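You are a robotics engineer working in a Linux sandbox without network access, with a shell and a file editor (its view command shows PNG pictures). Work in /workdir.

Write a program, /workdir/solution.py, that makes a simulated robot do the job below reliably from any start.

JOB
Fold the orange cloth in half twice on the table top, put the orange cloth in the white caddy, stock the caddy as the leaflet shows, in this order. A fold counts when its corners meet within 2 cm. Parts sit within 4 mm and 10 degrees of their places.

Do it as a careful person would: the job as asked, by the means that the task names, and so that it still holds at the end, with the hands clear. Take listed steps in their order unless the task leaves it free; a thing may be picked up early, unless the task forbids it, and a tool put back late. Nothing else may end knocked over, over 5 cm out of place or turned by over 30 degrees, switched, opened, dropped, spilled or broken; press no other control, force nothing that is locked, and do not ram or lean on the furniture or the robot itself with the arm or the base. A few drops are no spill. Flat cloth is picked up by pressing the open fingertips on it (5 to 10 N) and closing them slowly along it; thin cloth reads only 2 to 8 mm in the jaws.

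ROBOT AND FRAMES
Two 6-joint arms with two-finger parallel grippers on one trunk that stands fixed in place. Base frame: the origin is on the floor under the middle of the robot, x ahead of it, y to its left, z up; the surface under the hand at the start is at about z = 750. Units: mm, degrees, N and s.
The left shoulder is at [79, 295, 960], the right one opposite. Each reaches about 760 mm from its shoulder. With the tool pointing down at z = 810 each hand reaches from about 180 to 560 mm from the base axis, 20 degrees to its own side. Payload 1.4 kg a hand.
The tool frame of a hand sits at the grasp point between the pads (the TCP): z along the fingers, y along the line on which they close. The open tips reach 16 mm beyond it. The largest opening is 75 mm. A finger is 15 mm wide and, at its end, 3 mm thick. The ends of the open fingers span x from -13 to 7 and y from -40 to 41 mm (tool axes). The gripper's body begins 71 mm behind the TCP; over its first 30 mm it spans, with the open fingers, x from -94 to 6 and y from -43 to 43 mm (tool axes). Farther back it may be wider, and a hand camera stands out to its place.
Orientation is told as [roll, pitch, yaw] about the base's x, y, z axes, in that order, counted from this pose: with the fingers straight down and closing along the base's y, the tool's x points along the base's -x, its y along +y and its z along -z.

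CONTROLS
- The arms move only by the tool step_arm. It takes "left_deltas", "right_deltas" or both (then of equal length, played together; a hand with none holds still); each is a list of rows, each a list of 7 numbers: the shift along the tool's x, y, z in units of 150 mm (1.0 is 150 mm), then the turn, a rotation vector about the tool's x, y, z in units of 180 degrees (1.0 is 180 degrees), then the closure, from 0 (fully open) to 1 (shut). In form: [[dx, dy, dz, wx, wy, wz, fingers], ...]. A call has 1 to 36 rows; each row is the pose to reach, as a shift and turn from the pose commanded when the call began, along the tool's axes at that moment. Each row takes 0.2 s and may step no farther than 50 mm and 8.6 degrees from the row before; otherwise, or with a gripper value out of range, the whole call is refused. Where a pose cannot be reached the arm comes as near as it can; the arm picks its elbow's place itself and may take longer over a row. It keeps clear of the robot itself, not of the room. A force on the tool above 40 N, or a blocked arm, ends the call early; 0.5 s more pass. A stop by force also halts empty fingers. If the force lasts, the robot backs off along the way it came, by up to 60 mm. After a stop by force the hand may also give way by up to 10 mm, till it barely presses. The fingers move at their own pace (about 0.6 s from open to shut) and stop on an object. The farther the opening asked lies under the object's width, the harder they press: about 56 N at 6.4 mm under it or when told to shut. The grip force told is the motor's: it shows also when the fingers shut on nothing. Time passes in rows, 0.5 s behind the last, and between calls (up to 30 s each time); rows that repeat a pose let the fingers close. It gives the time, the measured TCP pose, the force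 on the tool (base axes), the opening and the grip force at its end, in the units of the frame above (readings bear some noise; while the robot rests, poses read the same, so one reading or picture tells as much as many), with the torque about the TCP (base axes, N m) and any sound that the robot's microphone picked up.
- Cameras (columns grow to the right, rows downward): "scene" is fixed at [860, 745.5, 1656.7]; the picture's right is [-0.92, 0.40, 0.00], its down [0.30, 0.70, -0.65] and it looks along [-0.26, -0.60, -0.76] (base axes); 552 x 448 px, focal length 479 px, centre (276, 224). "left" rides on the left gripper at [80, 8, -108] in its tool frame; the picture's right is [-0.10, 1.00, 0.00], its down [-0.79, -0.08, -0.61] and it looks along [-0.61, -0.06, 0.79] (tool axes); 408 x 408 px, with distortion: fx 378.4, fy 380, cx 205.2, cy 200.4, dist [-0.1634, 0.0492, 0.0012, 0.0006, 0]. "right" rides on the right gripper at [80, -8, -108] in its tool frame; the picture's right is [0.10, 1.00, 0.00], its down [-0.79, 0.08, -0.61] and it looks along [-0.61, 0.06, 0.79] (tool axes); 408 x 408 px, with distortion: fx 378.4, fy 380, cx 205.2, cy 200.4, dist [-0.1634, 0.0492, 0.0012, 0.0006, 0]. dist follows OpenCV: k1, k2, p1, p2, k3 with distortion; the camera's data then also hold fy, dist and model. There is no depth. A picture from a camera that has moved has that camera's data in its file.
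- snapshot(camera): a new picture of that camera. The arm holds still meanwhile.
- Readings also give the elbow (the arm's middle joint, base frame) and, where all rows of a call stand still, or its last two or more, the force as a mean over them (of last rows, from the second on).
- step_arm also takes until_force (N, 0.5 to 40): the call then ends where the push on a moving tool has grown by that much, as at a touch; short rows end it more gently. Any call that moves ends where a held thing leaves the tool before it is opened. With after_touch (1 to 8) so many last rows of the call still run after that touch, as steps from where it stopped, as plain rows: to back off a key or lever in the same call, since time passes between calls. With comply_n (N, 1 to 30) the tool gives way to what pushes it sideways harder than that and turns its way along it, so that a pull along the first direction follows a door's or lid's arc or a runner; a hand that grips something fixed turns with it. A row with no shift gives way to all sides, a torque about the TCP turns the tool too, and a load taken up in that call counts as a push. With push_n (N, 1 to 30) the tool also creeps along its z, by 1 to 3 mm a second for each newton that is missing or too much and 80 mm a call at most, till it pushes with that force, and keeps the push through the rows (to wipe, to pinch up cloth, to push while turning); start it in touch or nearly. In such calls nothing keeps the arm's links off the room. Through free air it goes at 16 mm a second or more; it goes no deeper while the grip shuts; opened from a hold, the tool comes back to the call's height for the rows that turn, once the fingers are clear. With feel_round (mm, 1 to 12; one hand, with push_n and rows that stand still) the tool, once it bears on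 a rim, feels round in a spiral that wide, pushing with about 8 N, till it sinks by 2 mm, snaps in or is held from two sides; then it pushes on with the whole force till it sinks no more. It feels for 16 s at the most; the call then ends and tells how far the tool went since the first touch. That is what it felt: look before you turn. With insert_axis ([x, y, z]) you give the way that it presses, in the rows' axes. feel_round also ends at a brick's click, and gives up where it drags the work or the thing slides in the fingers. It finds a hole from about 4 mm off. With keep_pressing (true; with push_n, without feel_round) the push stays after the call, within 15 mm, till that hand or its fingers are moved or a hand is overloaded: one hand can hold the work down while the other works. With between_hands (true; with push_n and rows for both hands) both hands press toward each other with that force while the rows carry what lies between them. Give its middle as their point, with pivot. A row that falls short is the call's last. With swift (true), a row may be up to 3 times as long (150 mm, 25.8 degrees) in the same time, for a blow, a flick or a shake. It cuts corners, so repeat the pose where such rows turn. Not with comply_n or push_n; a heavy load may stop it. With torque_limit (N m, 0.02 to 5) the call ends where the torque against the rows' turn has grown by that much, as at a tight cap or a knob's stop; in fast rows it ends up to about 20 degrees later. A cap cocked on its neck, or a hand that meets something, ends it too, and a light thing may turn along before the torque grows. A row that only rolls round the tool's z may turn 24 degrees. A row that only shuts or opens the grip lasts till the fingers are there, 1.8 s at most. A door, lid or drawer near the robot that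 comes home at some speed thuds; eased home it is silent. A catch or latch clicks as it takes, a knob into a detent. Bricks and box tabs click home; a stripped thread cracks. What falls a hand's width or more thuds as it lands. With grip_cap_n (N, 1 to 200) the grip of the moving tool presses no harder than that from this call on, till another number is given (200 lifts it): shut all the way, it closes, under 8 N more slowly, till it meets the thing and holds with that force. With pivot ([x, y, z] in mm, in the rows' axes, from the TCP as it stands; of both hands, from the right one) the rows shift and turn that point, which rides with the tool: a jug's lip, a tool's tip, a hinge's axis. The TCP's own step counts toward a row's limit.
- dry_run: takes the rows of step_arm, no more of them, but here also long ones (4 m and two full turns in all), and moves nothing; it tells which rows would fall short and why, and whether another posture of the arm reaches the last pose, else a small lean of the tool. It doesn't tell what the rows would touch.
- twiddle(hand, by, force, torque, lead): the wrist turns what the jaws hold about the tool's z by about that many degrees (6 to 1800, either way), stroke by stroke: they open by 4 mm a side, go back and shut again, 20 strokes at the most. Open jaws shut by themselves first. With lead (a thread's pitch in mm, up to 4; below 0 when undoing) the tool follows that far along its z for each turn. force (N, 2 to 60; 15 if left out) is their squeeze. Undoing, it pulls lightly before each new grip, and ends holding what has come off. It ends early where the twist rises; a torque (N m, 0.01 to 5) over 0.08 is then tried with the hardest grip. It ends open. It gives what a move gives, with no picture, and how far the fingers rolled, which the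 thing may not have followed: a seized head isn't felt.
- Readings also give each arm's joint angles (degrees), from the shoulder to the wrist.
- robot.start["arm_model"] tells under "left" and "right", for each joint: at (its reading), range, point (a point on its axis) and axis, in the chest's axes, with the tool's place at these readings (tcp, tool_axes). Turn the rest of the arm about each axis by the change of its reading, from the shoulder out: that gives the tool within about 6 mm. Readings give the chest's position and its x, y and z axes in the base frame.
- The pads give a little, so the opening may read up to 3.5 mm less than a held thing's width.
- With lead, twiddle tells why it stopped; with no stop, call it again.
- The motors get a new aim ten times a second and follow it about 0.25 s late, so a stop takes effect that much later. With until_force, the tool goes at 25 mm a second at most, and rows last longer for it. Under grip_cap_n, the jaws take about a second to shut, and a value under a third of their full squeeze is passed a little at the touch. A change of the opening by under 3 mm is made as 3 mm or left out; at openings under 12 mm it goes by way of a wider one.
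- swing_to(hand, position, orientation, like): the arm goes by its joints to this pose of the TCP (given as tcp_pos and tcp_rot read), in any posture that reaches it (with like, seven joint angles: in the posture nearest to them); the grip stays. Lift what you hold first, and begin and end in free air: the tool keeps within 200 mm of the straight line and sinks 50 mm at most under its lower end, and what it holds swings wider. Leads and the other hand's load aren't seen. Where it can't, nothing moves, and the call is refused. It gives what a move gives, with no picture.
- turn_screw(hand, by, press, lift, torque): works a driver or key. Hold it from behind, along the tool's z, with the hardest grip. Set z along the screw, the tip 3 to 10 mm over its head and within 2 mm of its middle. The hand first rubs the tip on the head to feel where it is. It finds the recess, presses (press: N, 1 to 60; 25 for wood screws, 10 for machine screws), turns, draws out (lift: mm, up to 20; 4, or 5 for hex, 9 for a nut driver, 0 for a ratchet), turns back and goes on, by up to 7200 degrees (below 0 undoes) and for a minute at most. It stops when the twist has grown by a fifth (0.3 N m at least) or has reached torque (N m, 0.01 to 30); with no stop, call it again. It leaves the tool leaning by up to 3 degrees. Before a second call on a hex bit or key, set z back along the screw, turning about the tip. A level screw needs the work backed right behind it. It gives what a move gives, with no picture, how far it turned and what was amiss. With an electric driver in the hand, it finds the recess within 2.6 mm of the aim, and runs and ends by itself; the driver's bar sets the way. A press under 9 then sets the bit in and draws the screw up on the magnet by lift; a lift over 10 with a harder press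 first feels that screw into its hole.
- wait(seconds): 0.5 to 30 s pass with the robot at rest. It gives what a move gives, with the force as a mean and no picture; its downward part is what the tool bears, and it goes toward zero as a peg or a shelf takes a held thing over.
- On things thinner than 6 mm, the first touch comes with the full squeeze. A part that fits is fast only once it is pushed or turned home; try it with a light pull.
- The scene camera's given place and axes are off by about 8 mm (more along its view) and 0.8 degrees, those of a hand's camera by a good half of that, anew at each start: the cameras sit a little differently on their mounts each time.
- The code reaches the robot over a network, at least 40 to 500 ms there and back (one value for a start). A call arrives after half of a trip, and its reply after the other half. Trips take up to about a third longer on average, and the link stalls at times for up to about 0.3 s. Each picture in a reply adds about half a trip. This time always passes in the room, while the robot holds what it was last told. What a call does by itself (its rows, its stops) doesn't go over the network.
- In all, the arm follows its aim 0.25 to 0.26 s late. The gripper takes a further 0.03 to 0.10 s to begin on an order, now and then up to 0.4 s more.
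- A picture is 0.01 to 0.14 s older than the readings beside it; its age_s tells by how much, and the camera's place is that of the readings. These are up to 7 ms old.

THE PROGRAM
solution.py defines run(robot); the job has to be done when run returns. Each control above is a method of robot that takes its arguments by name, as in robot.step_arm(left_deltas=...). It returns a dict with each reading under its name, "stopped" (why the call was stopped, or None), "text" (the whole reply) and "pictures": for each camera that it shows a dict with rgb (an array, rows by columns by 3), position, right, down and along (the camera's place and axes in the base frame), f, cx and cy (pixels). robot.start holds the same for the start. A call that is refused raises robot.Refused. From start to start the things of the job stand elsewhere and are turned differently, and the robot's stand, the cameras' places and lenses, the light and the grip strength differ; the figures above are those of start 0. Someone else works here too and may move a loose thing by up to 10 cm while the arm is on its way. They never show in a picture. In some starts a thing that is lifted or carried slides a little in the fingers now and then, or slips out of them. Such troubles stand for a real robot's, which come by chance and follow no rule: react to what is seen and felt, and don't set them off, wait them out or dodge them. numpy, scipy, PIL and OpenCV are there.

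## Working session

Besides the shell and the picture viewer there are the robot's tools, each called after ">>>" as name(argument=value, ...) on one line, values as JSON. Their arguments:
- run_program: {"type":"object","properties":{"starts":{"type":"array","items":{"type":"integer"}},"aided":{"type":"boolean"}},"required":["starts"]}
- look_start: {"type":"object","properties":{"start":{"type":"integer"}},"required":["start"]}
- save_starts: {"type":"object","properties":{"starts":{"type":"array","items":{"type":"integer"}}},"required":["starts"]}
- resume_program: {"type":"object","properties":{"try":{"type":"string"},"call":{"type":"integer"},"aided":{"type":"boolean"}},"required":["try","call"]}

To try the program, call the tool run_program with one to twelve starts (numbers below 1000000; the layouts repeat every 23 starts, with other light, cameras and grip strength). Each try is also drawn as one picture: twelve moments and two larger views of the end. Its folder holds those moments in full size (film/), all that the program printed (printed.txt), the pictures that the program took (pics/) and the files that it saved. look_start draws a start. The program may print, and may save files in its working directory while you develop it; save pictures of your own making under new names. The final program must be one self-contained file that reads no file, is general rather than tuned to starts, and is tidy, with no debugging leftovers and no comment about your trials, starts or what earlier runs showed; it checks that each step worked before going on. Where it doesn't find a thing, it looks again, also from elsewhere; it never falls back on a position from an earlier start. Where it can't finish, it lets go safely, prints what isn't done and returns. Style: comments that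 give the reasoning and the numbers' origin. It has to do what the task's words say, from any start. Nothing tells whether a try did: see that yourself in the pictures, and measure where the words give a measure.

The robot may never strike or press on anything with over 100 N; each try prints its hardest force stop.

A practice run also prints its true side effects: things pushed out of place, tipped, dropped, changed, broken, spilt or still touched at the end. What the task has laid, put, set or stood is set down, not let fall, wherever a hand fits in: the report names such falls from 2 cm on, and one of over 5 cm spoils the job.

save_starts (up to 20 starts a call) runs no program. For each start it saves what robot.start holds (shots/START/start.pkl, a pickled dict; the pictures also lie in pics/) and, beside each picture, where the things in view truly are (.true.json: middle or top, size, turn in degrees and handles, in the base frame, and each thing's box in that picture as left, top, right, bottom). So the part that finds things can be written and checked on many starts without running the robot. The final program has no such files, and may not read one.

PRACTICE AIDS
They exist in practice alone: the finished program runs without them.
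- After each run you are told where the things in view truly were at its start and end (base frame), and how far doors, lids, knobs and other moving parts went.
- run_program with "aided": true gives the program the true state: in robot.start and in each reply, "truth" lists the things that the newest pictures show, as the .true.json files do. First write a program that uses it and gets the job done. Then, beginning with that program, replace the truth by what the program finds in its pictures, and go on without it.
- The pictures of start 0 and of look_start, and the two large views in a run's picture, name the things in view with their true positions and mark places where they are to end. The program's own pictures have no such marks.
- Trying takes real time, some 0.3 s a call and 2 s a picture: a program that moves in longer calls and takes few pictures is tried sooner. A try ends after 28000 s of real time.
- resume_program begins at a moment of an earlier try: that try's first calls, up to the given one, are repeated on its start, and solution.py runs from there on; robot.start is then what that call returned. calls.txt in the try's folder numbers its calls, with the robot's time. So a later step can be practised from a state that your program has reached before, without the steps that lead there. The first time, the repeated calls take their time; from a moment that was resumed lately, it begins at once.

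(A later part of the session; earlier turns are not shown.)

>>> run_program(starts=[2739,2740,2745,2754,2714,2715,2727,2720,2730,2733,2726,2757], aided=true)

```text
start 2739: the program ran to its end; ended at 444 s after 200 calls; force stops 0; side effects: none; picture: runs/079_start2739/film.png
truly, at the start (base frame, mm): orange cloth middle [500.0, 116.0, 754.0], its own corners [[505.0, 290.0, 754.0], [326.0, 118.0, 753.0], [507.0, -48.0, 753.0], [660.0, 104.0, 753.0]], 97% lying open; table top top [885.0, 36.0, 750.0], turned -45.0 degrees; white caddy top [723.0, 281.0, 754.0], turned -135.0 degrees; sealed blue spray middle [324.0, -83.0, 814.0], turned -50.0 degrees; small refill bottle middle [266.0, -46.0, 800.0], turned -121.0 degrees; small water bottle middle [306.0, -7.0, 800.0], turned -50.0 degrees; orange funnel middle [310.0, 51.0, 781.0], turned 35.0 degrees; neck brush middle [368.0, -138.0, 812.0], turned -50.0 degrees; kit board middle [354.0, -64.0, 769.0], turned -140.0 degrees; wiping cloth middle [429.0, -272.0, 760.0], its own corners [[439.0, -219.0, 753.0], [548.0, -249.0, 753.0], [480.0, -316.0, 760.0], [297.0, -264.0, 767.0]], 65% lying open; sponge middle [580.0, -99.0, 766.0]; small funnel middle [665.0, -7.0, 784.0], turned -45.0 degrees
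truly, at the end (base frame, mm): orange cloth middle [702.0, 275.0, 771.0], its own corners [[618.0, 291.0, 773.0], [623.0, 267.0, 757.0], [659.0, 297.0, 757.0], [624.0, 314.0, 785.0]], 30% lying open; white caddy top [723.0, 281.0, 754.0], turned -135.0 degrees; sealed blue spray middle [324.0, -83.0, 814.0], turned -50.0 degrees; small refill bottle middle [266.0, -46.0, 800.0], turned -121.0 degrees; small water bottle middle [306.0, -7.0, 800.0], turned -50.0 degrees; orange funnel middle [310.0, 51.0, 781.0], turned 35.0 degrees; neck brush middle [368.0, -138.0, 812.0], turned -50.0 degrees; bottle carton lid middle [569.0, -457.0, 878.0], turned to -0.0 degrees (shut 0.0, open 150.0); wiping cloth middle [429.0, -272.0, 760.0], its own corners [[439.0, -219.0, 753.0], [548.0, -249.0, 753.0], [480.0, -316.0, 760.0], [297.0, -264.0, 767.0]], 65% lying open; bottle carton middle [576.0, -449.0, 814.0], turned -45.0 degrees
truly, parts that move: bottle carton lid turns from 0 (shut) to 150 (open) degrees: -0 at the start, -0 to -0 on the way, -0 at the end; black spray button slides from 0 (shut) to 6 (open) mm: -0 at the start, -0 to -0 on the way, -0 at the end; white spray button slides from 0 (shut) to 6 (open) mm: -0 at the start, -0 to -0 on the way, -0 at the end
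found 50| clear 50| s 2.3 2.7 F1 1 [5, 11] 159| s 4.6 F2 [11, 9, 24, 24, 33, 16] 230| s 8.0 A [9, 37, 24, 16, 24, 30] 310| s 8.4 D [15, 32, 26, 10, 15, 38] 360| s 74.9 s 8.4 C [24, 47, 25, 39, 41, 47] 439| Not done: first fold, second fold, cloth in the caddy, spray in its hole, refill bottle in its hole, water bottle in its hole, funnel in its hole, brush in its hole

start 2740: the program ran to its end; ended at 441 s after 229 calls; force stops 0; side effects: none; picture: runs/079_start2740/film.png
truly, at the start (base frame, mm): orange cloth middle [499.0, -54.0, 754.0], its own corners [[489.0, 120.0, 754.0], [325.0, -67.0, 753.0], [520.0, -217.0, 753.0], [659.0, -52.0, 753.0]], 98% lying open; white caddy top [723.0, 139.0, 754.0], turned -135.0 degrees; sealed blue spray middle [354.0, -176.0, 814.0], turned -60.0 degrees; small refill bottle middle [260.0, -170.0, 800.0], turned -151.0 degrees; small water bottle middle [335.0, -119.0, 800.0], turned 18.0 degrees; orange funnel middle [386.0, -241.0, 787.0], turned -60.0 degrees; neck brush middle [329.0, -274.0, 812.0], turned -60.0 degrees; kit board middle [330.0, -199.0, 769.0], turned -150.0 degrees; wiping cloth middle [429.0, -414.0, 760.0], its own corners [[439.0, -360.0, 753.0], [548.0, -390.0, 753.0], [480.0, -458.0, 760.0], [297.0, -405.0, 767.0]], 65% lying open; sponge middle [580.0, -240.0, 766.0]
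truly, at the end (base frame, mm): orange cloth middle [712.0, 138.0, 769.0], its own corners [[705.0, 212.0, 763.0], [707.0, 218.0, 768.0], [691.0, 215.0, 774.0], [700.0, 220.0, 757.0]], 26% lying open; white caddy top [723.0, 139.0, 754.0], turned -135.0 degrees; sealed blue spray middle [354.0, -176.0, 814.0], turned -60.0 degrees; small refill bottle middle [260.0, -170.0, 800.0], turned -151.0 degrees; small water bottle middle [335.0, -119.0, 800.0], turned 18.0 degrees; orange funnel middle [386.0, -241.0, 787.0], turned -60.0 degrees; neck brush middle [329.0, -274.0, 812.0], turned -60.0 degrees; wiping cloth middle [429.0, -414.0, 760.0], its own corners [[439.0, -360.0, 753.0], [548.0, -390.0, 753.0], [480.0, -458.0, 760.0], [297.0, -405.0, 767.0]], 65% lying open; kit board middle [330.0, -199.0, 769.0], turned -150.0 degrees; bottle carton lid middle [569.0, -598.0, 878.0], turned to -0.0 degrees (shut 0.0, open 150.0); bottle carton middle [576.0, -590.0, 814.0], turned -45.0 degrees
truly, parts that move: bottle carton lid turns from 0 (shut) to 150 (open) degrees: -0 at the start, -0 to -0 on the way, -0 at the end; black spray button slides from 0 (shut) to 6 (open) mm: -0 at the start, -0 to -0 on the way, -0 at the end; white spray button slides from 0 (shut) to 6 (open) mm: -0 at the start, -0 to -0 on the way, -0 at the end
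found 45| clear 45| s 2.6 2.6 F1 1 [7, 10] 200| s 4.5 F2 [7, 4, 9, 6, 4, 8] 270| s 10.6 B [10, 9, 10, 7, 3, 11] 315| s 8.8 E [10, 12, 5, 9, 9, 7] 391| s 8.6 D [9, 16, 6, 10, 14, 7] 438| Not done: first fold, second fold, cloth in the caddy, spray in its hole, refill bottle in its hole, water bottle in its hole, funnel in its hole, brush in its hole

start 2745: the program ran to its end; ended at 407 s after 192 calls; force stops 0; side effects: none; picture: runs/079_start2745/film.png
truly, at the start (base frame, mm): orange cloth middle [515.0, 10.0, 754.0], its own corners [[518.0, 184.0, 754.0], [340.0, 11.0, 753.0], [523.0, -154.0, 753.0], [674.0, -1.0, 753.0]], 97% lying open; table top top [885.0, -34.0, 750.0], turned -45.0 degrees; white caddy top [723.0, 210.0, 754.0], turned -135.0 degrees; sealed blue spray middle [287.0, -175.0, 814.0], turned -39.0 degrees; small refill bottle middle [338.0, -135.0, 800.0], turned -66.0 degrees; small water bottle middle [273.0, -100.0, 800.0], turned 128.0 degrees; orange funnel middle [458.0, -160.0, 781.0], turned -48.0 degrees; neck brush middle [340.0, -220.0, 812.0], turned -39.0 degrees; kit board middle [313.0, -150.0, 769.0], turned -129.0 degrees; wiping cloth middle [429.0, -343.0, 760.0], its own corners [[439.0, -290.0, 753.0], [548.0, -319.0, 753.0], [480.0, -387.0, 760.0], [297.0, -335.0, 767.0]], 65% lying open; sponge middle [580.0, -170.0, 766.0]; small funnel middle [665.0, -78.0, 784.0], turned -45.0 degrees
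truly, at the end (base frame, mm): orange cloth middle [718.0, 211.0, 768.0], its own corners [[713.0, 290.0, 763.0], [708.0, 295.0, 768.0], [682.0, 284.0, 772.0], [716.0, 291.0, 757.0]], 27% lying open; table top top [885.0, -34.0, 750.0], turned -45.0 degrees; white caddy top [723.0, 210.0, 754.0], turned -135.0 degrees; sealed blue spray middle [287.0, -175.0, 814.0], turned -39.0 degrees; small refill bottle middle [338.0, -135.0, 800.0], turned -66.0 degrees; small water bottle middle [273.0, -100.0, 800.0], turned 128.0 degrees; orange funnel middle [458.0, -160.0, 781.0], turned -48.0 degrees; wiping cloth middle [429.0, -343.0, 760.0], its own corners [[439.0, -290.0, 753.0], [548.0, -319.0, 753.0], [480.0, -387.0, 760.0], [297.0, -335.0, 767.0]], 65% lying open; bottle carton lid middle [569.0, -527.0, 878.0], turned to -0.0 degrees (shut 0.0, open 150.0); white caddy middle [743.0, 190.0, 768.0], turned -135.0 degrees; kit board middle [313.0, -150.0, 769.0], turned -129.0 degrees; bottle carton middle [576.0, -520.0, 814.0], turned -45.0 degrees; small funnel middle [665.0, -78.0, 784.0], turned -45.0 degrees
truly, parts that move: bottle carton lid turns from 0 (shut) to 150 (open) degrees: -0 at the start, -0 to -0 on the way, -0 at the end; black spray button slides from 0 (shut) to 6 (open) mm: -0 at the start, -0 to -0 on the way, -0 at the end; white spray button slides from 0 (shut) to 6 (open) mm: -0 at the start, -0 to -0 on the way, -0 at the end
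found 51| clear 51| s 2.4 2.9 F1 1 [2, 6] 190| s 6.4 F2 [3, 4, 1, 1, 2, 4] 261| s 8.6 C [2, 12, 8, 9, 10, 6] 307| s 9.0 F [4, 20, 8, 24, 22, 7] 354| s 8.8 E [3, 28, 7, 35, 32, 9] 401| Not done: first fold, second fold, cloth in the caddy, spray in its hole, refill bottle in its hole, water bottle in its hole, funnel in its hole, brush in its hole

start 2754: the program ran to its end; ended at 444 s after 191 calls; force stops 0; side effects: none; picture: runs/079_start2754/film.png
truly, at the start (base frame, mm): orange cloth middle [498.0, -82.0, 754.0], its own corners [[375.0, 41.0, 754.0], [376.0, -207.0, 753.0], [621.0, -190.0, 753.0], [616.0, 25.0, 753.0]], 97% lying open; white caddy top [513.0, 210.0, 754.0], turned -90.0 degrees; sealed blue spray middle [402.0, -267.0, 814.0], turned -135.0 degrees; small refill bottle middle [467.0, -237.0, 800.0], turned 64.0 degrees; small water bottle middle [417.0, -352.0, 800.0], turned -4.0 degrees; orange funnel middle [531.0, -246.0, 787.0], turned 12.0 degrees; neck brush middle [545.0, -311.0, 812.0], turned 12.0 degrees; kit board middle [474.0, -287.0, 769.0], turned -78.0 degrees; white caddy middle [541.0, 210.0, 768.0], turned -90.0 degrees
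truly, at the end (base frame, mm): orange cloth middle [509.0, 230.0, 766.0], its own corners [[456.0, 291.0, 763.0], [449.0, 285.0, 768.0], [432.0, 255.0, 768.0], [455.0, 294.0, 757.0]], 28% lying open; white caddy top [513.0, 210.0, 754.0], turned -90.0 degrees; sealed blue spray middle [491.0, -406.0, 808.0], turned -136.0 degrees; small refill bottle middle [467.0, -237.0, 800.0], turned 64.0 degrees; small water bottle middle [417.0, -352.0, 800.0], turned -4.0 degrees; orange funnel middle [531.0, -246.0, 787.0], turned 12.0 degrees; neck brush middle [545.0, -311.0, 812.0], turned 12.0 degrees; white caddy middle [541.0, 210.0, 768.0], turned -90.0 degrees; kit board middle [474.0, -287.0, 769.0], turned -78.0 degrees
truly, parts that move: black spray button slides from 0 (shut) to 6 (open) mm: -0 at the start, -0 to -0 on the way, -0 at the end; white spray button slides from 0 (shut) to 6 (open) mm: -0 at the start, -0 to -0 on the way, -0 at the end; bottle carton lid turns from 0 (shut) to 150 (open) degrees: -0 at the start, -0 to -0 on the way, -0 at the end
found 51| clear 79| s 2.6 2.2 F1 1 [3, 7] 174| s 5.9 F2 [1, 11, 6, 5, 6, 7] 244| s 8.5 D [2, 7, 6, 14, 12, 8] 296| s 8.9 A [1, 19, 7, 25, 25, 7] 366| s 8.9 F [3, 34, 9, 45, 43, 11] 441| Not done: first fold, second fold, cloth in the caddy, spray in its hole, refill bottle in its hole, water bottle in its hole, funnel in its hole, brush in its hole

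start 2714: the program ran to its end; ended at 367 s after 186 calls; force stops 0; side effects: none; picture: runs/079_start2714/film.png
truly, at the start (base frame, mm): orange cloth middle [488.0, 83.0, 754.0], its own corners [[494.0, 257.0, 754.0], [314.0, 86.0, 753.0], [494.0, -81.0, 753.0], [648.0, 69.0, 753.0]], 97% lying open; table top top [885.0, 36.0, 750.0], turned -45.0 degrees; white caddy top [723.0, 281.0, 754.0], turned -135.0 degrees; sealed blue spray middle [315.0, 48.0, 814.0], turned -55.0 degrees; small refill bottle middle [352.0, -32.0, 800.0], turned -54.0 degrees; small water bottle middle [290.0, -35.0, 800.0], turned -44.0 degrees; orange funnel middle [390.0, -92.0, 787.0], turned -54.0 degrees; neck brush middle [336.0, -130.0, 812.0], turned -54.0 degrees; wiping cloth middle [429.0, -272.0, 760.0], its own corners [[439.0, -219.0, 753.0], [548.0, -249.0, 753.0], [480.0, -316.0, 760.0], [297.0, -264.0, 767.0]], 65% lying open; bottle carton lid middle [569.0, -457.0, 878.0], turned to -0.0 degrees (shut 0.0, open 150.0); bottle carton middle [576.0, -449.0, 814.0], turned -45.0 degrees; kit board middle [329.0, -55.0, 769.0], turned -144.0 degrees
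truly, at the end (base frame, mm): orange cloth middle [731.0, 300.0, 770.0], its own corners [[739.0, 372.0, 760.0], [737.0, 381.0, 763.0], [705.0, 376.0, 761.0], [752.0, 368.0, 757.0]], 27% lying open; white caddy top [723.0, 281.0, 754.0], turned -135.0 degrees; sealed blue spray middle [248.0, -186.0, 808.0], turned -55.0 degrees; small refill bottle middle [352.0, -32.0, 800.0], turned -54.0 degrees; small water bottle middle [290.0, -35.0, 800.0], turned -44.0 degrees; orange funnel middle [390.0, -92.0, 787.0], turned -54.0 degrees; neck brush middle [336.0, -130.0, 812.0], turned -54.0 degrees; bottle carton lid middle [569.0, -457.0, 878.0], turned to -0.0 degrees (shut 0.0, open 150.0); wiping cloth middle [429.0, -272.0, 760.0], its own corners [[439.0, -219.0, 753.0], [548.0, -249.0, 753.0], [480.0, -316.0, 760.0], [297.0, -264.0, 767.0]], 65% lying open; white caddy middle [743.0, 261.0, 768.0], turned -135.0 degrees; bottle carton middle [576.0, -449.0, 814.0], turned -45.0 degrees; small funnel middle [665.0, -7.0, 784.0], turned -45.0 degrees
truly, parts that move: bottle carton lid turns from 0 (shut) to 150 (open) degrees: -0 at the start, -0 to -0 on the way, -0 at the end; black spray button slides from 0 (shut) to 6 (open) mm: -0 at the start, -0 to -0 on the way, -0 at the end; white spray button slides from 0 (shut) to 6 (open) mm: -0 at the start, -0 to -0 on the way, -0 at the end
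found 40| clear 64| s 2.8 2.8 F1 1 [10, 8] 162| s 6.0 F2 [9, 4, 4, 9, 0, 12] 235| s 8.0 E [7, 13, 7, 20, 13, 9] 282| s 8.8 B [4, 24, 9, 31, 28, 10] 322| s 8.8 C [14, 32, 9, 48, 34, 20] 365| Not done: first fold, second fold, cloth in the caddy, spray in its hole, refill bottle in its hole, water bottle in its hole, funnel in its hole, brush in its hole

start 2715: the program ran to its end; ended at 419 s after 195 calls; force stops 0; side effects: none; picture: runs/079_start2715/film.png
truly, at the start (base frame, mm): orange cloth middle [502.0, 28.0, 754.0], its own corners [[510.0, 202.0, 754.0], [327.0, 34.0, 753.0], [505.0, -136.0, 753.0], [661.0, 13.0, 753.0]], 98% lying open; table top top [885.0, -34.0, 750.0], turned -45.0 degrees; white caddy top [723.0, 210.0, 754.0], turned -135.0 degrees; sealed blue spray middle [275.0, -134.0, 814.0], turned 153.0 degrees; small refill bottle middle [352.0, -98.0, 800.0], turned -96.0 degrees; small water bottle middle [310.0, -10.0, 794.0], turned 64.0 degrees; orange funnel middle [417.0, -164.0, 787.0], turned -45.0 degrees; neck brush middle [370.0, -211.0, 812.0], turned -45.0 degrees; kit board middle [351.0, -138.0, 769.0], turned -135.0 degrees; wiping cloth middle [429.0, -343.0, 760.0], its own corners [[439.0, -290.0, 753.0], [548.0, -319.0, 753.0], [480.0, -387.0, 760.0], [297.0, -335.0, 767.0]], 65% lying open; sponge middle [580.0, -170.0, 766.0]; small funnel middle [665.0, -78.0, 784.0], turned -45.0 degrees
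truly, at the end (base frame, mm): orange cloth middle [696.0, 193.0, 768.0], its own corners [[708.0, 266.0, 763.0], [699.0, 276.0, 764.0], [679.0, 276.0, 765.0], [705.0, 271.0, 757.0]], 27% lying open; table top top [885.0, -34.0, 750.0], turned -45.0 degrees; white caddy top [723.0, 210.0, 754.0], turned -135.0 degrees; sealed blue spray middle [275.0, -134.0, 814.0], turned 153.0 degrees; small refill bottle middle [352.0, -98.0, 800.0], turned -96.0 degrees; small water bottle middle [255.0, -223.0, 794.0], turned 64.0 degrees; orange funnel middle [417.0, -164.0, 787.0], turned -45.0 degrees; neck brush middle [370.0, -211.0, 812.0], turned -45.0 degrees; wiping cloth middle [429.0, -343.0, 760.0], its own corners [[439.0, -290.0, 753.0], [548.0, -319.0, 753.0], [480.0, -387.0, 760.0], [297.0, -335.0, 767.0]], 65% lying open; bottle carton lid middle [569.0, -527.0, 878.0], turned to -0.0 degrees (shut 0.0, open 150.0); white caddy middle [743.0, 190.0, 768.0], turned -135.0 degrees; bottle carton middle [576.0, -520.0, 814.0], turned -45.0 degrees; kit board middle [351.0, -138.0, 769.0], turned -135.0 degrees
truly, parts that move: bottle carton lid turns from 0 (shut) to 150 (open) degrees: -0 at the start, -0 to -0 on the way, -0 at the end; black spray button slides from 0 (shut) to 6 (open) mm: -0 at the start, -0 to -0 on the way, -0 at the end; white spray button slides from 0 (shut) to 6 (open) mm: -0 at the start, -0 to -0 on the way, -0 at the end
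found 48| clear 76| s 2.4 2.4 F1 1 [2, 9] 187| s 4.9 F2 [2, 9, 3, 6, 6, 3] 263| s 8.9 F [2, 4, 5, 6, 5, 7] 312| s 8.9 C [6, 13, 10, 16, 21, 4] 365| s 7.8 D [6, 20, 13, 26, 31, 8] 416| Not done: first fold, second fold, cloth in the caddy, spray in its hole, refill bottle in its hole, water bottle in its hole, funnel in its hole, brush in its hole

start 2727: the program ran to its end; ended at 423 s after 201 calls; force stops 0; side effects: none; picture: runs/079_start2727/film.png
truly, at the start (base frame, mm): orange cloth middle [431.0, 324.0, 754.0], its own corners [[313.0, 452.0, 754.0], [304.0, 204.0, 753.0], [550.0, 210.0, 753.0], [554.0, 426.0, 753.0]], 97% lying open; white caddy top [463.0, 610.0, 754.0], turned -90.0 degrees; sealed blue spray middle [443.0, 43.0, 814.0], turned -4.0 degrees; small refill bottle middle [372.0, 26.0, 800.0], turned 86.0 degrees; small water bottle middle [452.0, 207.0, 771.0], turned 172.0 degrees; orange funnel middle [518.0, 102.0, 787.0], turned -4.0 degrees; neck brush middle [512.0, 36.0, 812.0], turned -4.0 degrees; white caddy middle [491.0, 610.0, 768.0], turned -90.0 degrees; small funnel middle [625.0, 365.0, 784.0], turned 0.0 degrees; kit board middle [451.0, 79.0, 769.0], turned -94.0 degrees; sponge middle [630.0, 240.0, 766.0]
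truly, at the end (base frame, mm): orange cloth middle [450.0, 607.0, 767.0], its own corners [[397.0, 670.0, 762.0], [390.0, 666.0, 767.0], [377.0, 643.0, 769.0], [403.0, 670.0, 757.0]], 28% lying open; white caddy top [463.0, 610.0, 754.0], turned -90.0 degrees; sealed blue spray middle [443.0, 43.0, 814.0], turned -4.0 degrees; small refill bottle middle [372.0, 26.0, 800.0], turned 86.0 degrees; small water bottle middle [401.0, 109.0, 800.0], turned 62.0 degrees; orange funnel middle [518.0, 102.0, 787.0], turned -4.0 degrees; neck brush middle [512.0, 36.0, 812.0], turned -4.0 degrees; white caddy middle [491.0, 610.0, 768.0], turned -90.0 degrees
truly, parts that move: black spray button slides from 0 (shut) to 6 (open) mm: -0 at the start, -0 to -0 on the way, -0 at the end; white spray button slides from 0 (shut) to 6 (open) mm: -0 at the start, -0 to -0 on the way, -0 at the end; bottle carton lid turns from 0 (shut) to 150 (open) degrees: -0 at the start, -0 to -0 on the way, -0 at the end
found 60| clear 87| s 2.7 3.0 F1 1 [15, 4] 192| s 4.6 F2 [13, 10, 8, 6, 8, 16] 265| s 8.7 A [2, 14, 7, 7, 9, 9] 308| s 8.6 E [1, 22, 6, 25, 25, 5] 352| s 8.6 B [6, 26, 8, 37, 34, 14] 419| Not done: first fold, second fold, cloth in the caddy, spray in its hole, refill bottle in its hole, water bottle in its hole, funnel in its hole, brush in its hole

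start 2720: the program ran to its end; ended at 387 s after 197 calls; force stops 0; side effects: none; picture: runs/079_start2720/film.png
truly, at the start (base frame, mm): orange cloth middle [478.0, -71.0, 754.0], its own corners [[350.0, 47.0, 754.0], [361.0, -201.0, 753.0], [605.0, -175.0, 753.0], [592.0, 41.0, 753.0]], 98% lying open; white caddy top [513.0, 210.0, 754.0], turned -90.0 degrees; sealed blue spray middle [421.0, -174.0, 770.0], turned -22.0 degrees; small refill bottle middle [478.0, -268.0, 800.0], turned 135.0 degrees; small water bottle middle [395.0, -330.0, 800.0], turned -136.0 degrees; orange funnel middle [543.0, -312.0, 787.0], turned -12.0 degrees; neck brush middle [529.0, -376.0, 812.0], turned -12.0 degrees; kit board middle [474.0, -325.0, 769.0], turned -102.0 degrees; sponge middle [680.0, -160.0, 766.0]; wiping cloth middle [696.0, -389.0, 760.0], its own corners [[666.0, -344.0, 753.0], [763.0, -289.0, 753.0], [763.0, -384.0, 760.0], [597.0, -477.0, 767.0]], 65% lying open; white caddy middle [541.0, 210.0, 768.0], turned -90.0 degrees
truly, at the end (base frame, mm): orange cloth middle [507.0, 230.0, 771.0], its own corners [[448.0, 279.0, 763.0], [452.0, 281.0, 768.0], [436.0, 260.0, 779.0], [448.0, 280.0, 757.0]], 26% lying open; white caddy top [513.0, 210.0, 754.0], turned -90.0 degrees; sealed blue spray middle [404.0, -419.0, 808.0], turned -147.0 degrees; small refill bottle middle [478.0, -268.0, 800.0], turned 135.0 degrees; small water bottle middle [395.0, -330.0, 800.0], turned -136.0 degrees; orange funnel middle [543.0, -312.0, 787.0], turned -12.0 degrees; neck brush middle [529.0, -376.0, 812.0], turned -12.0 degrees; kit board middle [474.0, -325.0, 769.0], turned -102.0 degrees; white caddy middle [541.0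, 210.0, 768.0], turned -90.0 degrees
truly, parts that move: black spray button slides from 0 (shut) to 6 (open) mm: -0 at the start, -0 to -0 on the way, -0 at the end; white spray button slides from 0 (shut) to 6 (open) mm: -0 at the start, -0 to -0 on the way, -0 at the end
found 40| clear 69| s 2.5 2.5 F1 1 [10, 8] 145| s 5.5 F2 [10, 11, 7, 7, 8, 16] 205| s 8.9 B [4, 9, 3, 14, 11, 7] 256| s 8.7 D [4, 19, 4, 27, 24, 8] 320| s 8.6 E [1, 26, 4, 23, 22, 4] 385| Not done: first fold, second fold, cloth in the caddy, spray in its hole, refill bottle in its hole, water bottle in its hole, funnel in its hole, brush in its hole

start 2730: the program ran to its end; ended at 489 s after 254 calls; force stops 0; side effects: none; picture: runs/079_start2730/film.png
truly, at the start (base frame, mm): orange cloth middle [487.0, -78.0, 754.0], its own corners [[488.0, 96.0, 754.0], [312.0, -79.0, 753.0], [496.0, -243.0, 753.0], [647.0, -88.0, 753.0]], 99% lying open; table top top [850.0, -140.0, 750.0], turned -45.0 degrees; white caddy top [688.0, 104.0, 754.0], turned -135.0 degrees; sealed blue spray middle [280.0, -300.0, 814.0], turned 26.0 degrees; small refill bottle middle [399.0, -157.0, 771.0], turned -50.0 degrees; small water bottle middle [271.0, -150.0, 800.0], turned 146.0 degrees; orange funnel middle [370.0, -274.0, 787.0], turned -48.0 degrees; neck brush middle [322.0, -318.0, 812.0], turned -48.0 degrees; kit board middle [306.0, -244.0, 769.0], turned -138.0 degrees; wiping cloth middle [394.0, -449.0, 760.0], its own corners [[404.0, -396.0, 753.0], [512.0, -425.0, 753.0], [445.0, -493.0, 760.0], [262.0, -441.0, 767.0]], 65% lying open; sponge middle [544.0, -276.0, 766.0]; small funnel middle [629.0, -184.0, 784.0], turned -45.0 degrees; black spray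 button middle [705.0, -278.0, 863.0], slid to -0.0 (shut 0.0, open 6.0); sprayer middle [705.0, -278.0, 806.0], turned -5.0 degrees; spray bottle middle [705.0, -278.0, 798.0], turned -5.0 degrees
truly, at the end (base frame, mm): orange cloth middle [682.0, 115.0, 768.0], its own corners [[711.0, 184.0, 762.0], [698.0, 193.0, 766.0], [665.0, 195.0, 759.0], [697.0, 198.0, 757.0]], 28% lying open; white caddy top [688.0, 104.0, 754.0], turned -135.0 degrees; sealed blue spray middle [280.0, -300.0, 814.0], turned 26.0 degrees; small water bottle middle [243.0, -388.0, 794.0], turned 146.0 degrees; neck brush middle [322.0, -318.0, 812.0], turned -48.0 degrees; wiping cloth middle [394.0, -449.0, 760.0], its own corners [[404.0, -396.0, 753.0], [512.0, -425.0, 753.0], [445.0, -493.0, 760.0], [262.0, -441.0, 767.0]], 65% lying open; kit board middle [306.0, -244.0, 769.0], turned -138.0 degrees; bottle carton lid middle [533.0, -634.0, 878.0], turned to -0.0 degrees (shut 0.0, open 150.0); bottle carton middle [541.0, -626.0, 814.0], turned -45.0 degrees; sponge middle [544.0, -276.0, 766.0]
truly, parts that move: black spray button slides from 0 (shut) to 6 (open) mm: -0 at the start, -0 to -0 on the way, -0 at the end; bottle carton lid turns from 0 (shut) to 150 (open) degrees: -0 at the start, -0 to -0 on the way, -0 at the end; white spray button slides from 0 (shut) to 6 (open) mm: -0 at the start, -0 to -0 on the way, -0 at the end
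found 47| clear 135| s 2.5 2.3 F1 1 [5, 13] 214| s 4.2 F2 [2, 5, 4, 9, 8, 4] 287| s 8.7 C [12, 18, 8, 19, 25, 4] 331| s 7.6 A [21, 26, 11, 21, 36, 9] 375| s 75.0 s 8.0 D [20, 33, 16, 32, 47, 5] 486| Not done: first fold, second fold, cloth in the caddy, spray in its hole, refill bottle in its hole, water bottle in its hole, funnel in its hole, brush in its hole

start 2733: the program ran to its end; ended at 442 s after 219 calls; force stops 0; side effects: none; picture: runs/079_start2733/film.png
truly, at the start (base frame, mm): orange cloth middle [499.0, -45.0, 754.0], its own corners [[507.0, 129.0, 754.0], [325.0, -39.0, 753.0], [502.0, -209.0, 753.0], [658.0, -61.0, 753.0]], 98% lying open; table top top [885.0, -105.0, 750.0], turned -45.0 degrees; white caddy top [723.0, 140.0, 754.0], turned -135.0 degrees; sealed blue spray middle [342.0, -245.0, 814.0], turned 96.0 degrees; small refill bottle middle [281.0, -201.0, 800.0], turned -169.0 degrees; small water bottle middle [304.0, -123.0, 800.0], turned 76.0 degrees; orange funnel middle [376.0, -161.0, 787.0], turned -3.0 degrees; neck brush middle [375.0, -286.0, 812.0], turned -42.0 degrees; kit board middle [353.0, -214.0, 769.0], turned -132.0 degrees; wiping cloth middle [429.0, -413.0, 760.0], its own corners [[440.0, -360.0, 753.0], [548.0, -390.0, 753.0], [481.0, -457.0, 760.0], [297.0, -405.0, 767.0]], 65% lying open; sponge middle [580.0, -240.0, 766.0]; small funnel middle [665.0, -148.0, 784.0], turned -45.0 degrees; label middle [635.0, -404.0, 751.0], turned -45.0 degrees; label middle [659.0, -380.0, 751.0], turned -45.0 degrees; black spray button middle [740.0, -242.0, 863.0], slid to -0.0 (shut 0.0, open 6.0); bottle carton lid middle [569.0, -598.0, 878.0], turned to -0.0 degrees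 (shut 0.0, open 150.0)
truly, at the end (base frame, mm): orange cloth middle [714.0, 143.0, 766.0], its own corners [[711.0, 224.0, 763.0], [713.0, 222.0, 769.0], [683.0, 217.0, 768.0], [711.0, 225.0, 757.0]], 29% lying open; table top top [885.0, -105.0, 750.0], turned -45.0 degrees; white caddy top [723.0, 140.0, 754.0], turned -135.0 degrees; sealed blue spray middle [342.0, -245.0, 814.0], turned 96.0 degrees; small refill bottle middle [281.0, -201.0, 800.0], turned -169.0 degrees; small water bottle middle [259.0, -296.0, 794.0], turned 146.0 degrees; orange funnel middle [376.0, -161.0, 787.0], turned -3.0 degrees; neck brush middle [375.0, -286.0, 812.0], turned -42.0 degrees; wiping cloth middle [429.0, -413.0, 760.0], its own corners [[440.0, -360.0, 753.0], [548.0, -390.0, 753.0], [481.0, -457.0, 760.0], [297.0, -405.0, 767.0]], 65% lying open; kit board middle [353.0, -214.0, 769.0], turned -132.0 degrees; bottle carton lid middle [569.0, -598.0, 878.0], turned to -0.0 degrees (shut 0.0, open 150.0); bottle carton middle [577.0, -590.0, 814.0], turned -45.0 degrees
truly, parts that move: black spray button slides from 0 (shut) to 6 (open) mm: -0 at the start, -0 to -0 on the way, -0 at the end; bottle carton lid turns from 0 (shut) to 150 (open) degrees: -0 at the start, -0 to -0 on the way, -0 at the end; white spray button slides from 0 (shut) to 6 (open) mm: -0 at the start, -0 to -0 on the way, -0 at the end
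found 45| clear 70| s 2.5 2.8 F1 1 [1, 13] 202| s 5.5 F2 [1, 3, 6, 8, 8, 6] 279| s 9.0 D [0, 10, 6, 6, 6, 6] 320| s 9.0 F [3, 23, 3, 23, 21, 5] 392| s 8.1 C [1, 30, 3, 29, 29, 4] 439| Not done: first fold, second fold, cloth in the caddy, spray in its hole, refill bottle in its hole, water bottle in its hole, funnel in its hole, brush in its hole

start 2726: the program ran to its end; ended at 368 s after 210 calls; force stops 0; side effects: none; picture: runs/079_start2726/film.png
truly, at the start (base frame, mm): orange cloth middle [522.0, 104.0, 754.0], its own corners [[524.0, 278.0, 754.0], [348.0, 103.0, 753.0], [532.0, -60.0, 753.0], [682.0, 94.0, 753.0]], 96% lying open; white caddy top [723.0, 281.0, 754.0], turned -135.0 degrees; sealed blue spray middle [443.0, -92.0, 814.0], turned -132.0 degrees; small refill bottle middle [256.0, -65.0, 800.0], turned -27.0 degrees; small water bottle middle [372.0, -32.0, 800.0], turned -82.0 degrees; orange funnel middle [305.0, 60.0, 781.0], turned -44.0 degrees; neck brush middle [350.0, -137.0, 812.0], turned -45.0 degrees; bottle carton lid middle [569.0, -457.0, 878.0], turned to -0.0 degrees (shut 0.0, open 150.0); wiping cloth middle [429.0, -272.0, 760.0], its own corners [[439.0, -219.0, 753.0], [548.0, -249.0, 753.0], [480.0, -316.0, 760.0], [297.0, -264.0, 767.0]], 65% lying open; kit board middle [331.0, -65.0, 769.0], turned -135.0 degrees; bottle carton middle [576.0, -449.0, 814.0], turned -45.0 degrees; sponge middle [580.0, -99.0, 766.0]
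truly, at the end (base frame, mm): orange cloth middle [712.0, 271.0, 769.0], its own corners [[637.0, 289.0, 769.0], [636.0, 279.0, 765.0], [632.0, 290.0, 758.0], [645.0, 321.0, 773.0]], 27% lying open; white caddy top [723.0, 281.0, 754.0], turned -135.0 degrees; sealed blue spray middle [443.0, -92.0, 814.0], turned -132.0 degrees; small refill bottle middle [256.0, -65.0, 800.0], turned -27.0 degrees; small water bottle middle [372.0, -32.0, 800.0], turned -82.0 degrees; orange funnel middle [305.0, 60.0, 781.0], turned -44.0 degrees; neck brush middle [350.0, -137.0, 812.0], turned -45.0 degrees; bottle carton lid middle [569.0, -457.0, 878.0], turned to -0.0 degrees (shut 0.0, open 150.0); small funnel middle [665.0, -7.0, 784.0], turned -45.0 degrees; wiping cloth middle [429.0, -272.0, 760.0], its own corners [[439.0, -219.0, 753.0], [548.0, -249.0, 753.0], [480.0, -316.0, 760.0], [297.0, -264.0, 767.0]], 65% lying open; white caddy middle [743.0, 261.0, 768.0], turned -135.0 degrees; sponge middle [580.0, -99.0, 766.0]; bottle carton middle [576.0, -449.0, 814.0], turned -45.0 degrees; kit board middle [331.0, -65.0, 769.0], turned -135.0 degrees
truly, parts that move: bottle carton lid turns from 0 (shut) to 150 (open) degrees: -0 at the start, -0 to -0 on the way, -0 at the end; black spray button slides from 0 (shut) to 6 (open) mm: -0 at the start, -0 to -0 on the way, -0 at the end
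found 39| clear 39| s 2.5 2.5 F1 1 [14, 6] 130| s 4.2 F2 [15, 5, 6, 24, 9, 20] 196| s 8.8 E [25, 9, 7, 30, 8, 31] 234| s 8.8 C [29, 6, 8, 32, 3, 37] 275| s 8.2 D [33, 12, 10, 34, 5, 43] 363| Not done: first fold, second fold, cloth in the caddy, spray in its hole, refill bottle in its hole, water bottle in its hole, funnel in its hole, brush in its hole

start 2757: the program ran to its end; ended at 396 s after 207 calls; force stops 8, the hardest at 54 N; side effects: kit cloth is still touched; picture: runs/079_start2757/film.png
truly, at the start (base frame, mm): orange cloth middle [432.0, 321.0, 754.0], its own corners [[313.0, 448.0, 754.0], [306.0, 200.0, 753.0], [552.0, 209.0, 753.0], [554.0, 424.0, 753.0]], 98% lying open; white caddy top [463.0, 610.0, 754.0], turned -90.0 degrees; sealed blue spray middle [426.0, 20.0, 814.0], turned -103.0 degrees; small refill bottle middle [407.0, 204.0, 771.0], turned -168.0 degrees; small water bottle middle [345.0, 113.0, 800.0], turned 118.0 degrees; orange funnel middle [495.0, 113.0, 787.0], turned 9.0 degrees; neck brush middle [505.0, 48.0, 812.0], turned 9.0 degrees; small funnel middle [625.0, 365.0, 784.0], turned 0.0 degrees; kit board middle [435.0, 75.0, 769.0], turned -81.0 degrees; white caddy middle [491.0, 610.0, 768.0], turned -90.0 degrees; sponge middle [630.0, 240.0, 766.0]
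truly, at the end (base frame, mm): orange cloth middle [338.0, 399.0, 762.0], its own corners [[268.0, 446.0, 754.0], [271.0, 441.0, 763.0], [263.0, 409.0, 773.0], [265.0, 443.0, 746.0]], 28% lying open; white caddy top [463.0, 610.0, 754.0], turned -90.0 degrees; sealed blue spray middle [426.0, 20.0, 814.0], turned -103.0 degrees; small refill bottle middle [342.0, -24.0, 794.0], turned 75.0 degrees; small water bottle middle [398.0, 96.0, 800.0], turned 118.0 degrees; orange funnel middle [495.0, 113.0, 787.0], turned 9.0 degrees; neck brush middle [505.0, 48.0, 812.0], turned 9.0 degrees; white caddy middle [491.0, 610.0, 768.0], turned -90.0 degrees; small funnel middle [625.0, 365.0, 784.0], turned 0.0 degrees; kit board middle [435.0, 75.0, 769.0], turned -81.0 degrees; sponge middle [630.0, 240.0, 766.0]
truly, parts that move: black spray button slides from 0 (shut) to 6 (open) mm: -0 at the start, -0 to -0 on the way, -0 at the end
found 49| clear 104| s 2.6 3.2 F1 1 [2, 10] 198| s 4.5 F2 [2, 6, 10, 12, 13, 10] 262| s 8.0 F [9, 14, 9, 16, 6, 7] 304| s 61.8 s 67.5 s 73.3 s 74.9 [Given up: the folded cloth could not be taken] Not done: first fold, second fold, cloth in the caddy, spray in its hole, refill bottle in its hole, water bottle in its hole, funnel in its hole, brush in its hole
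```

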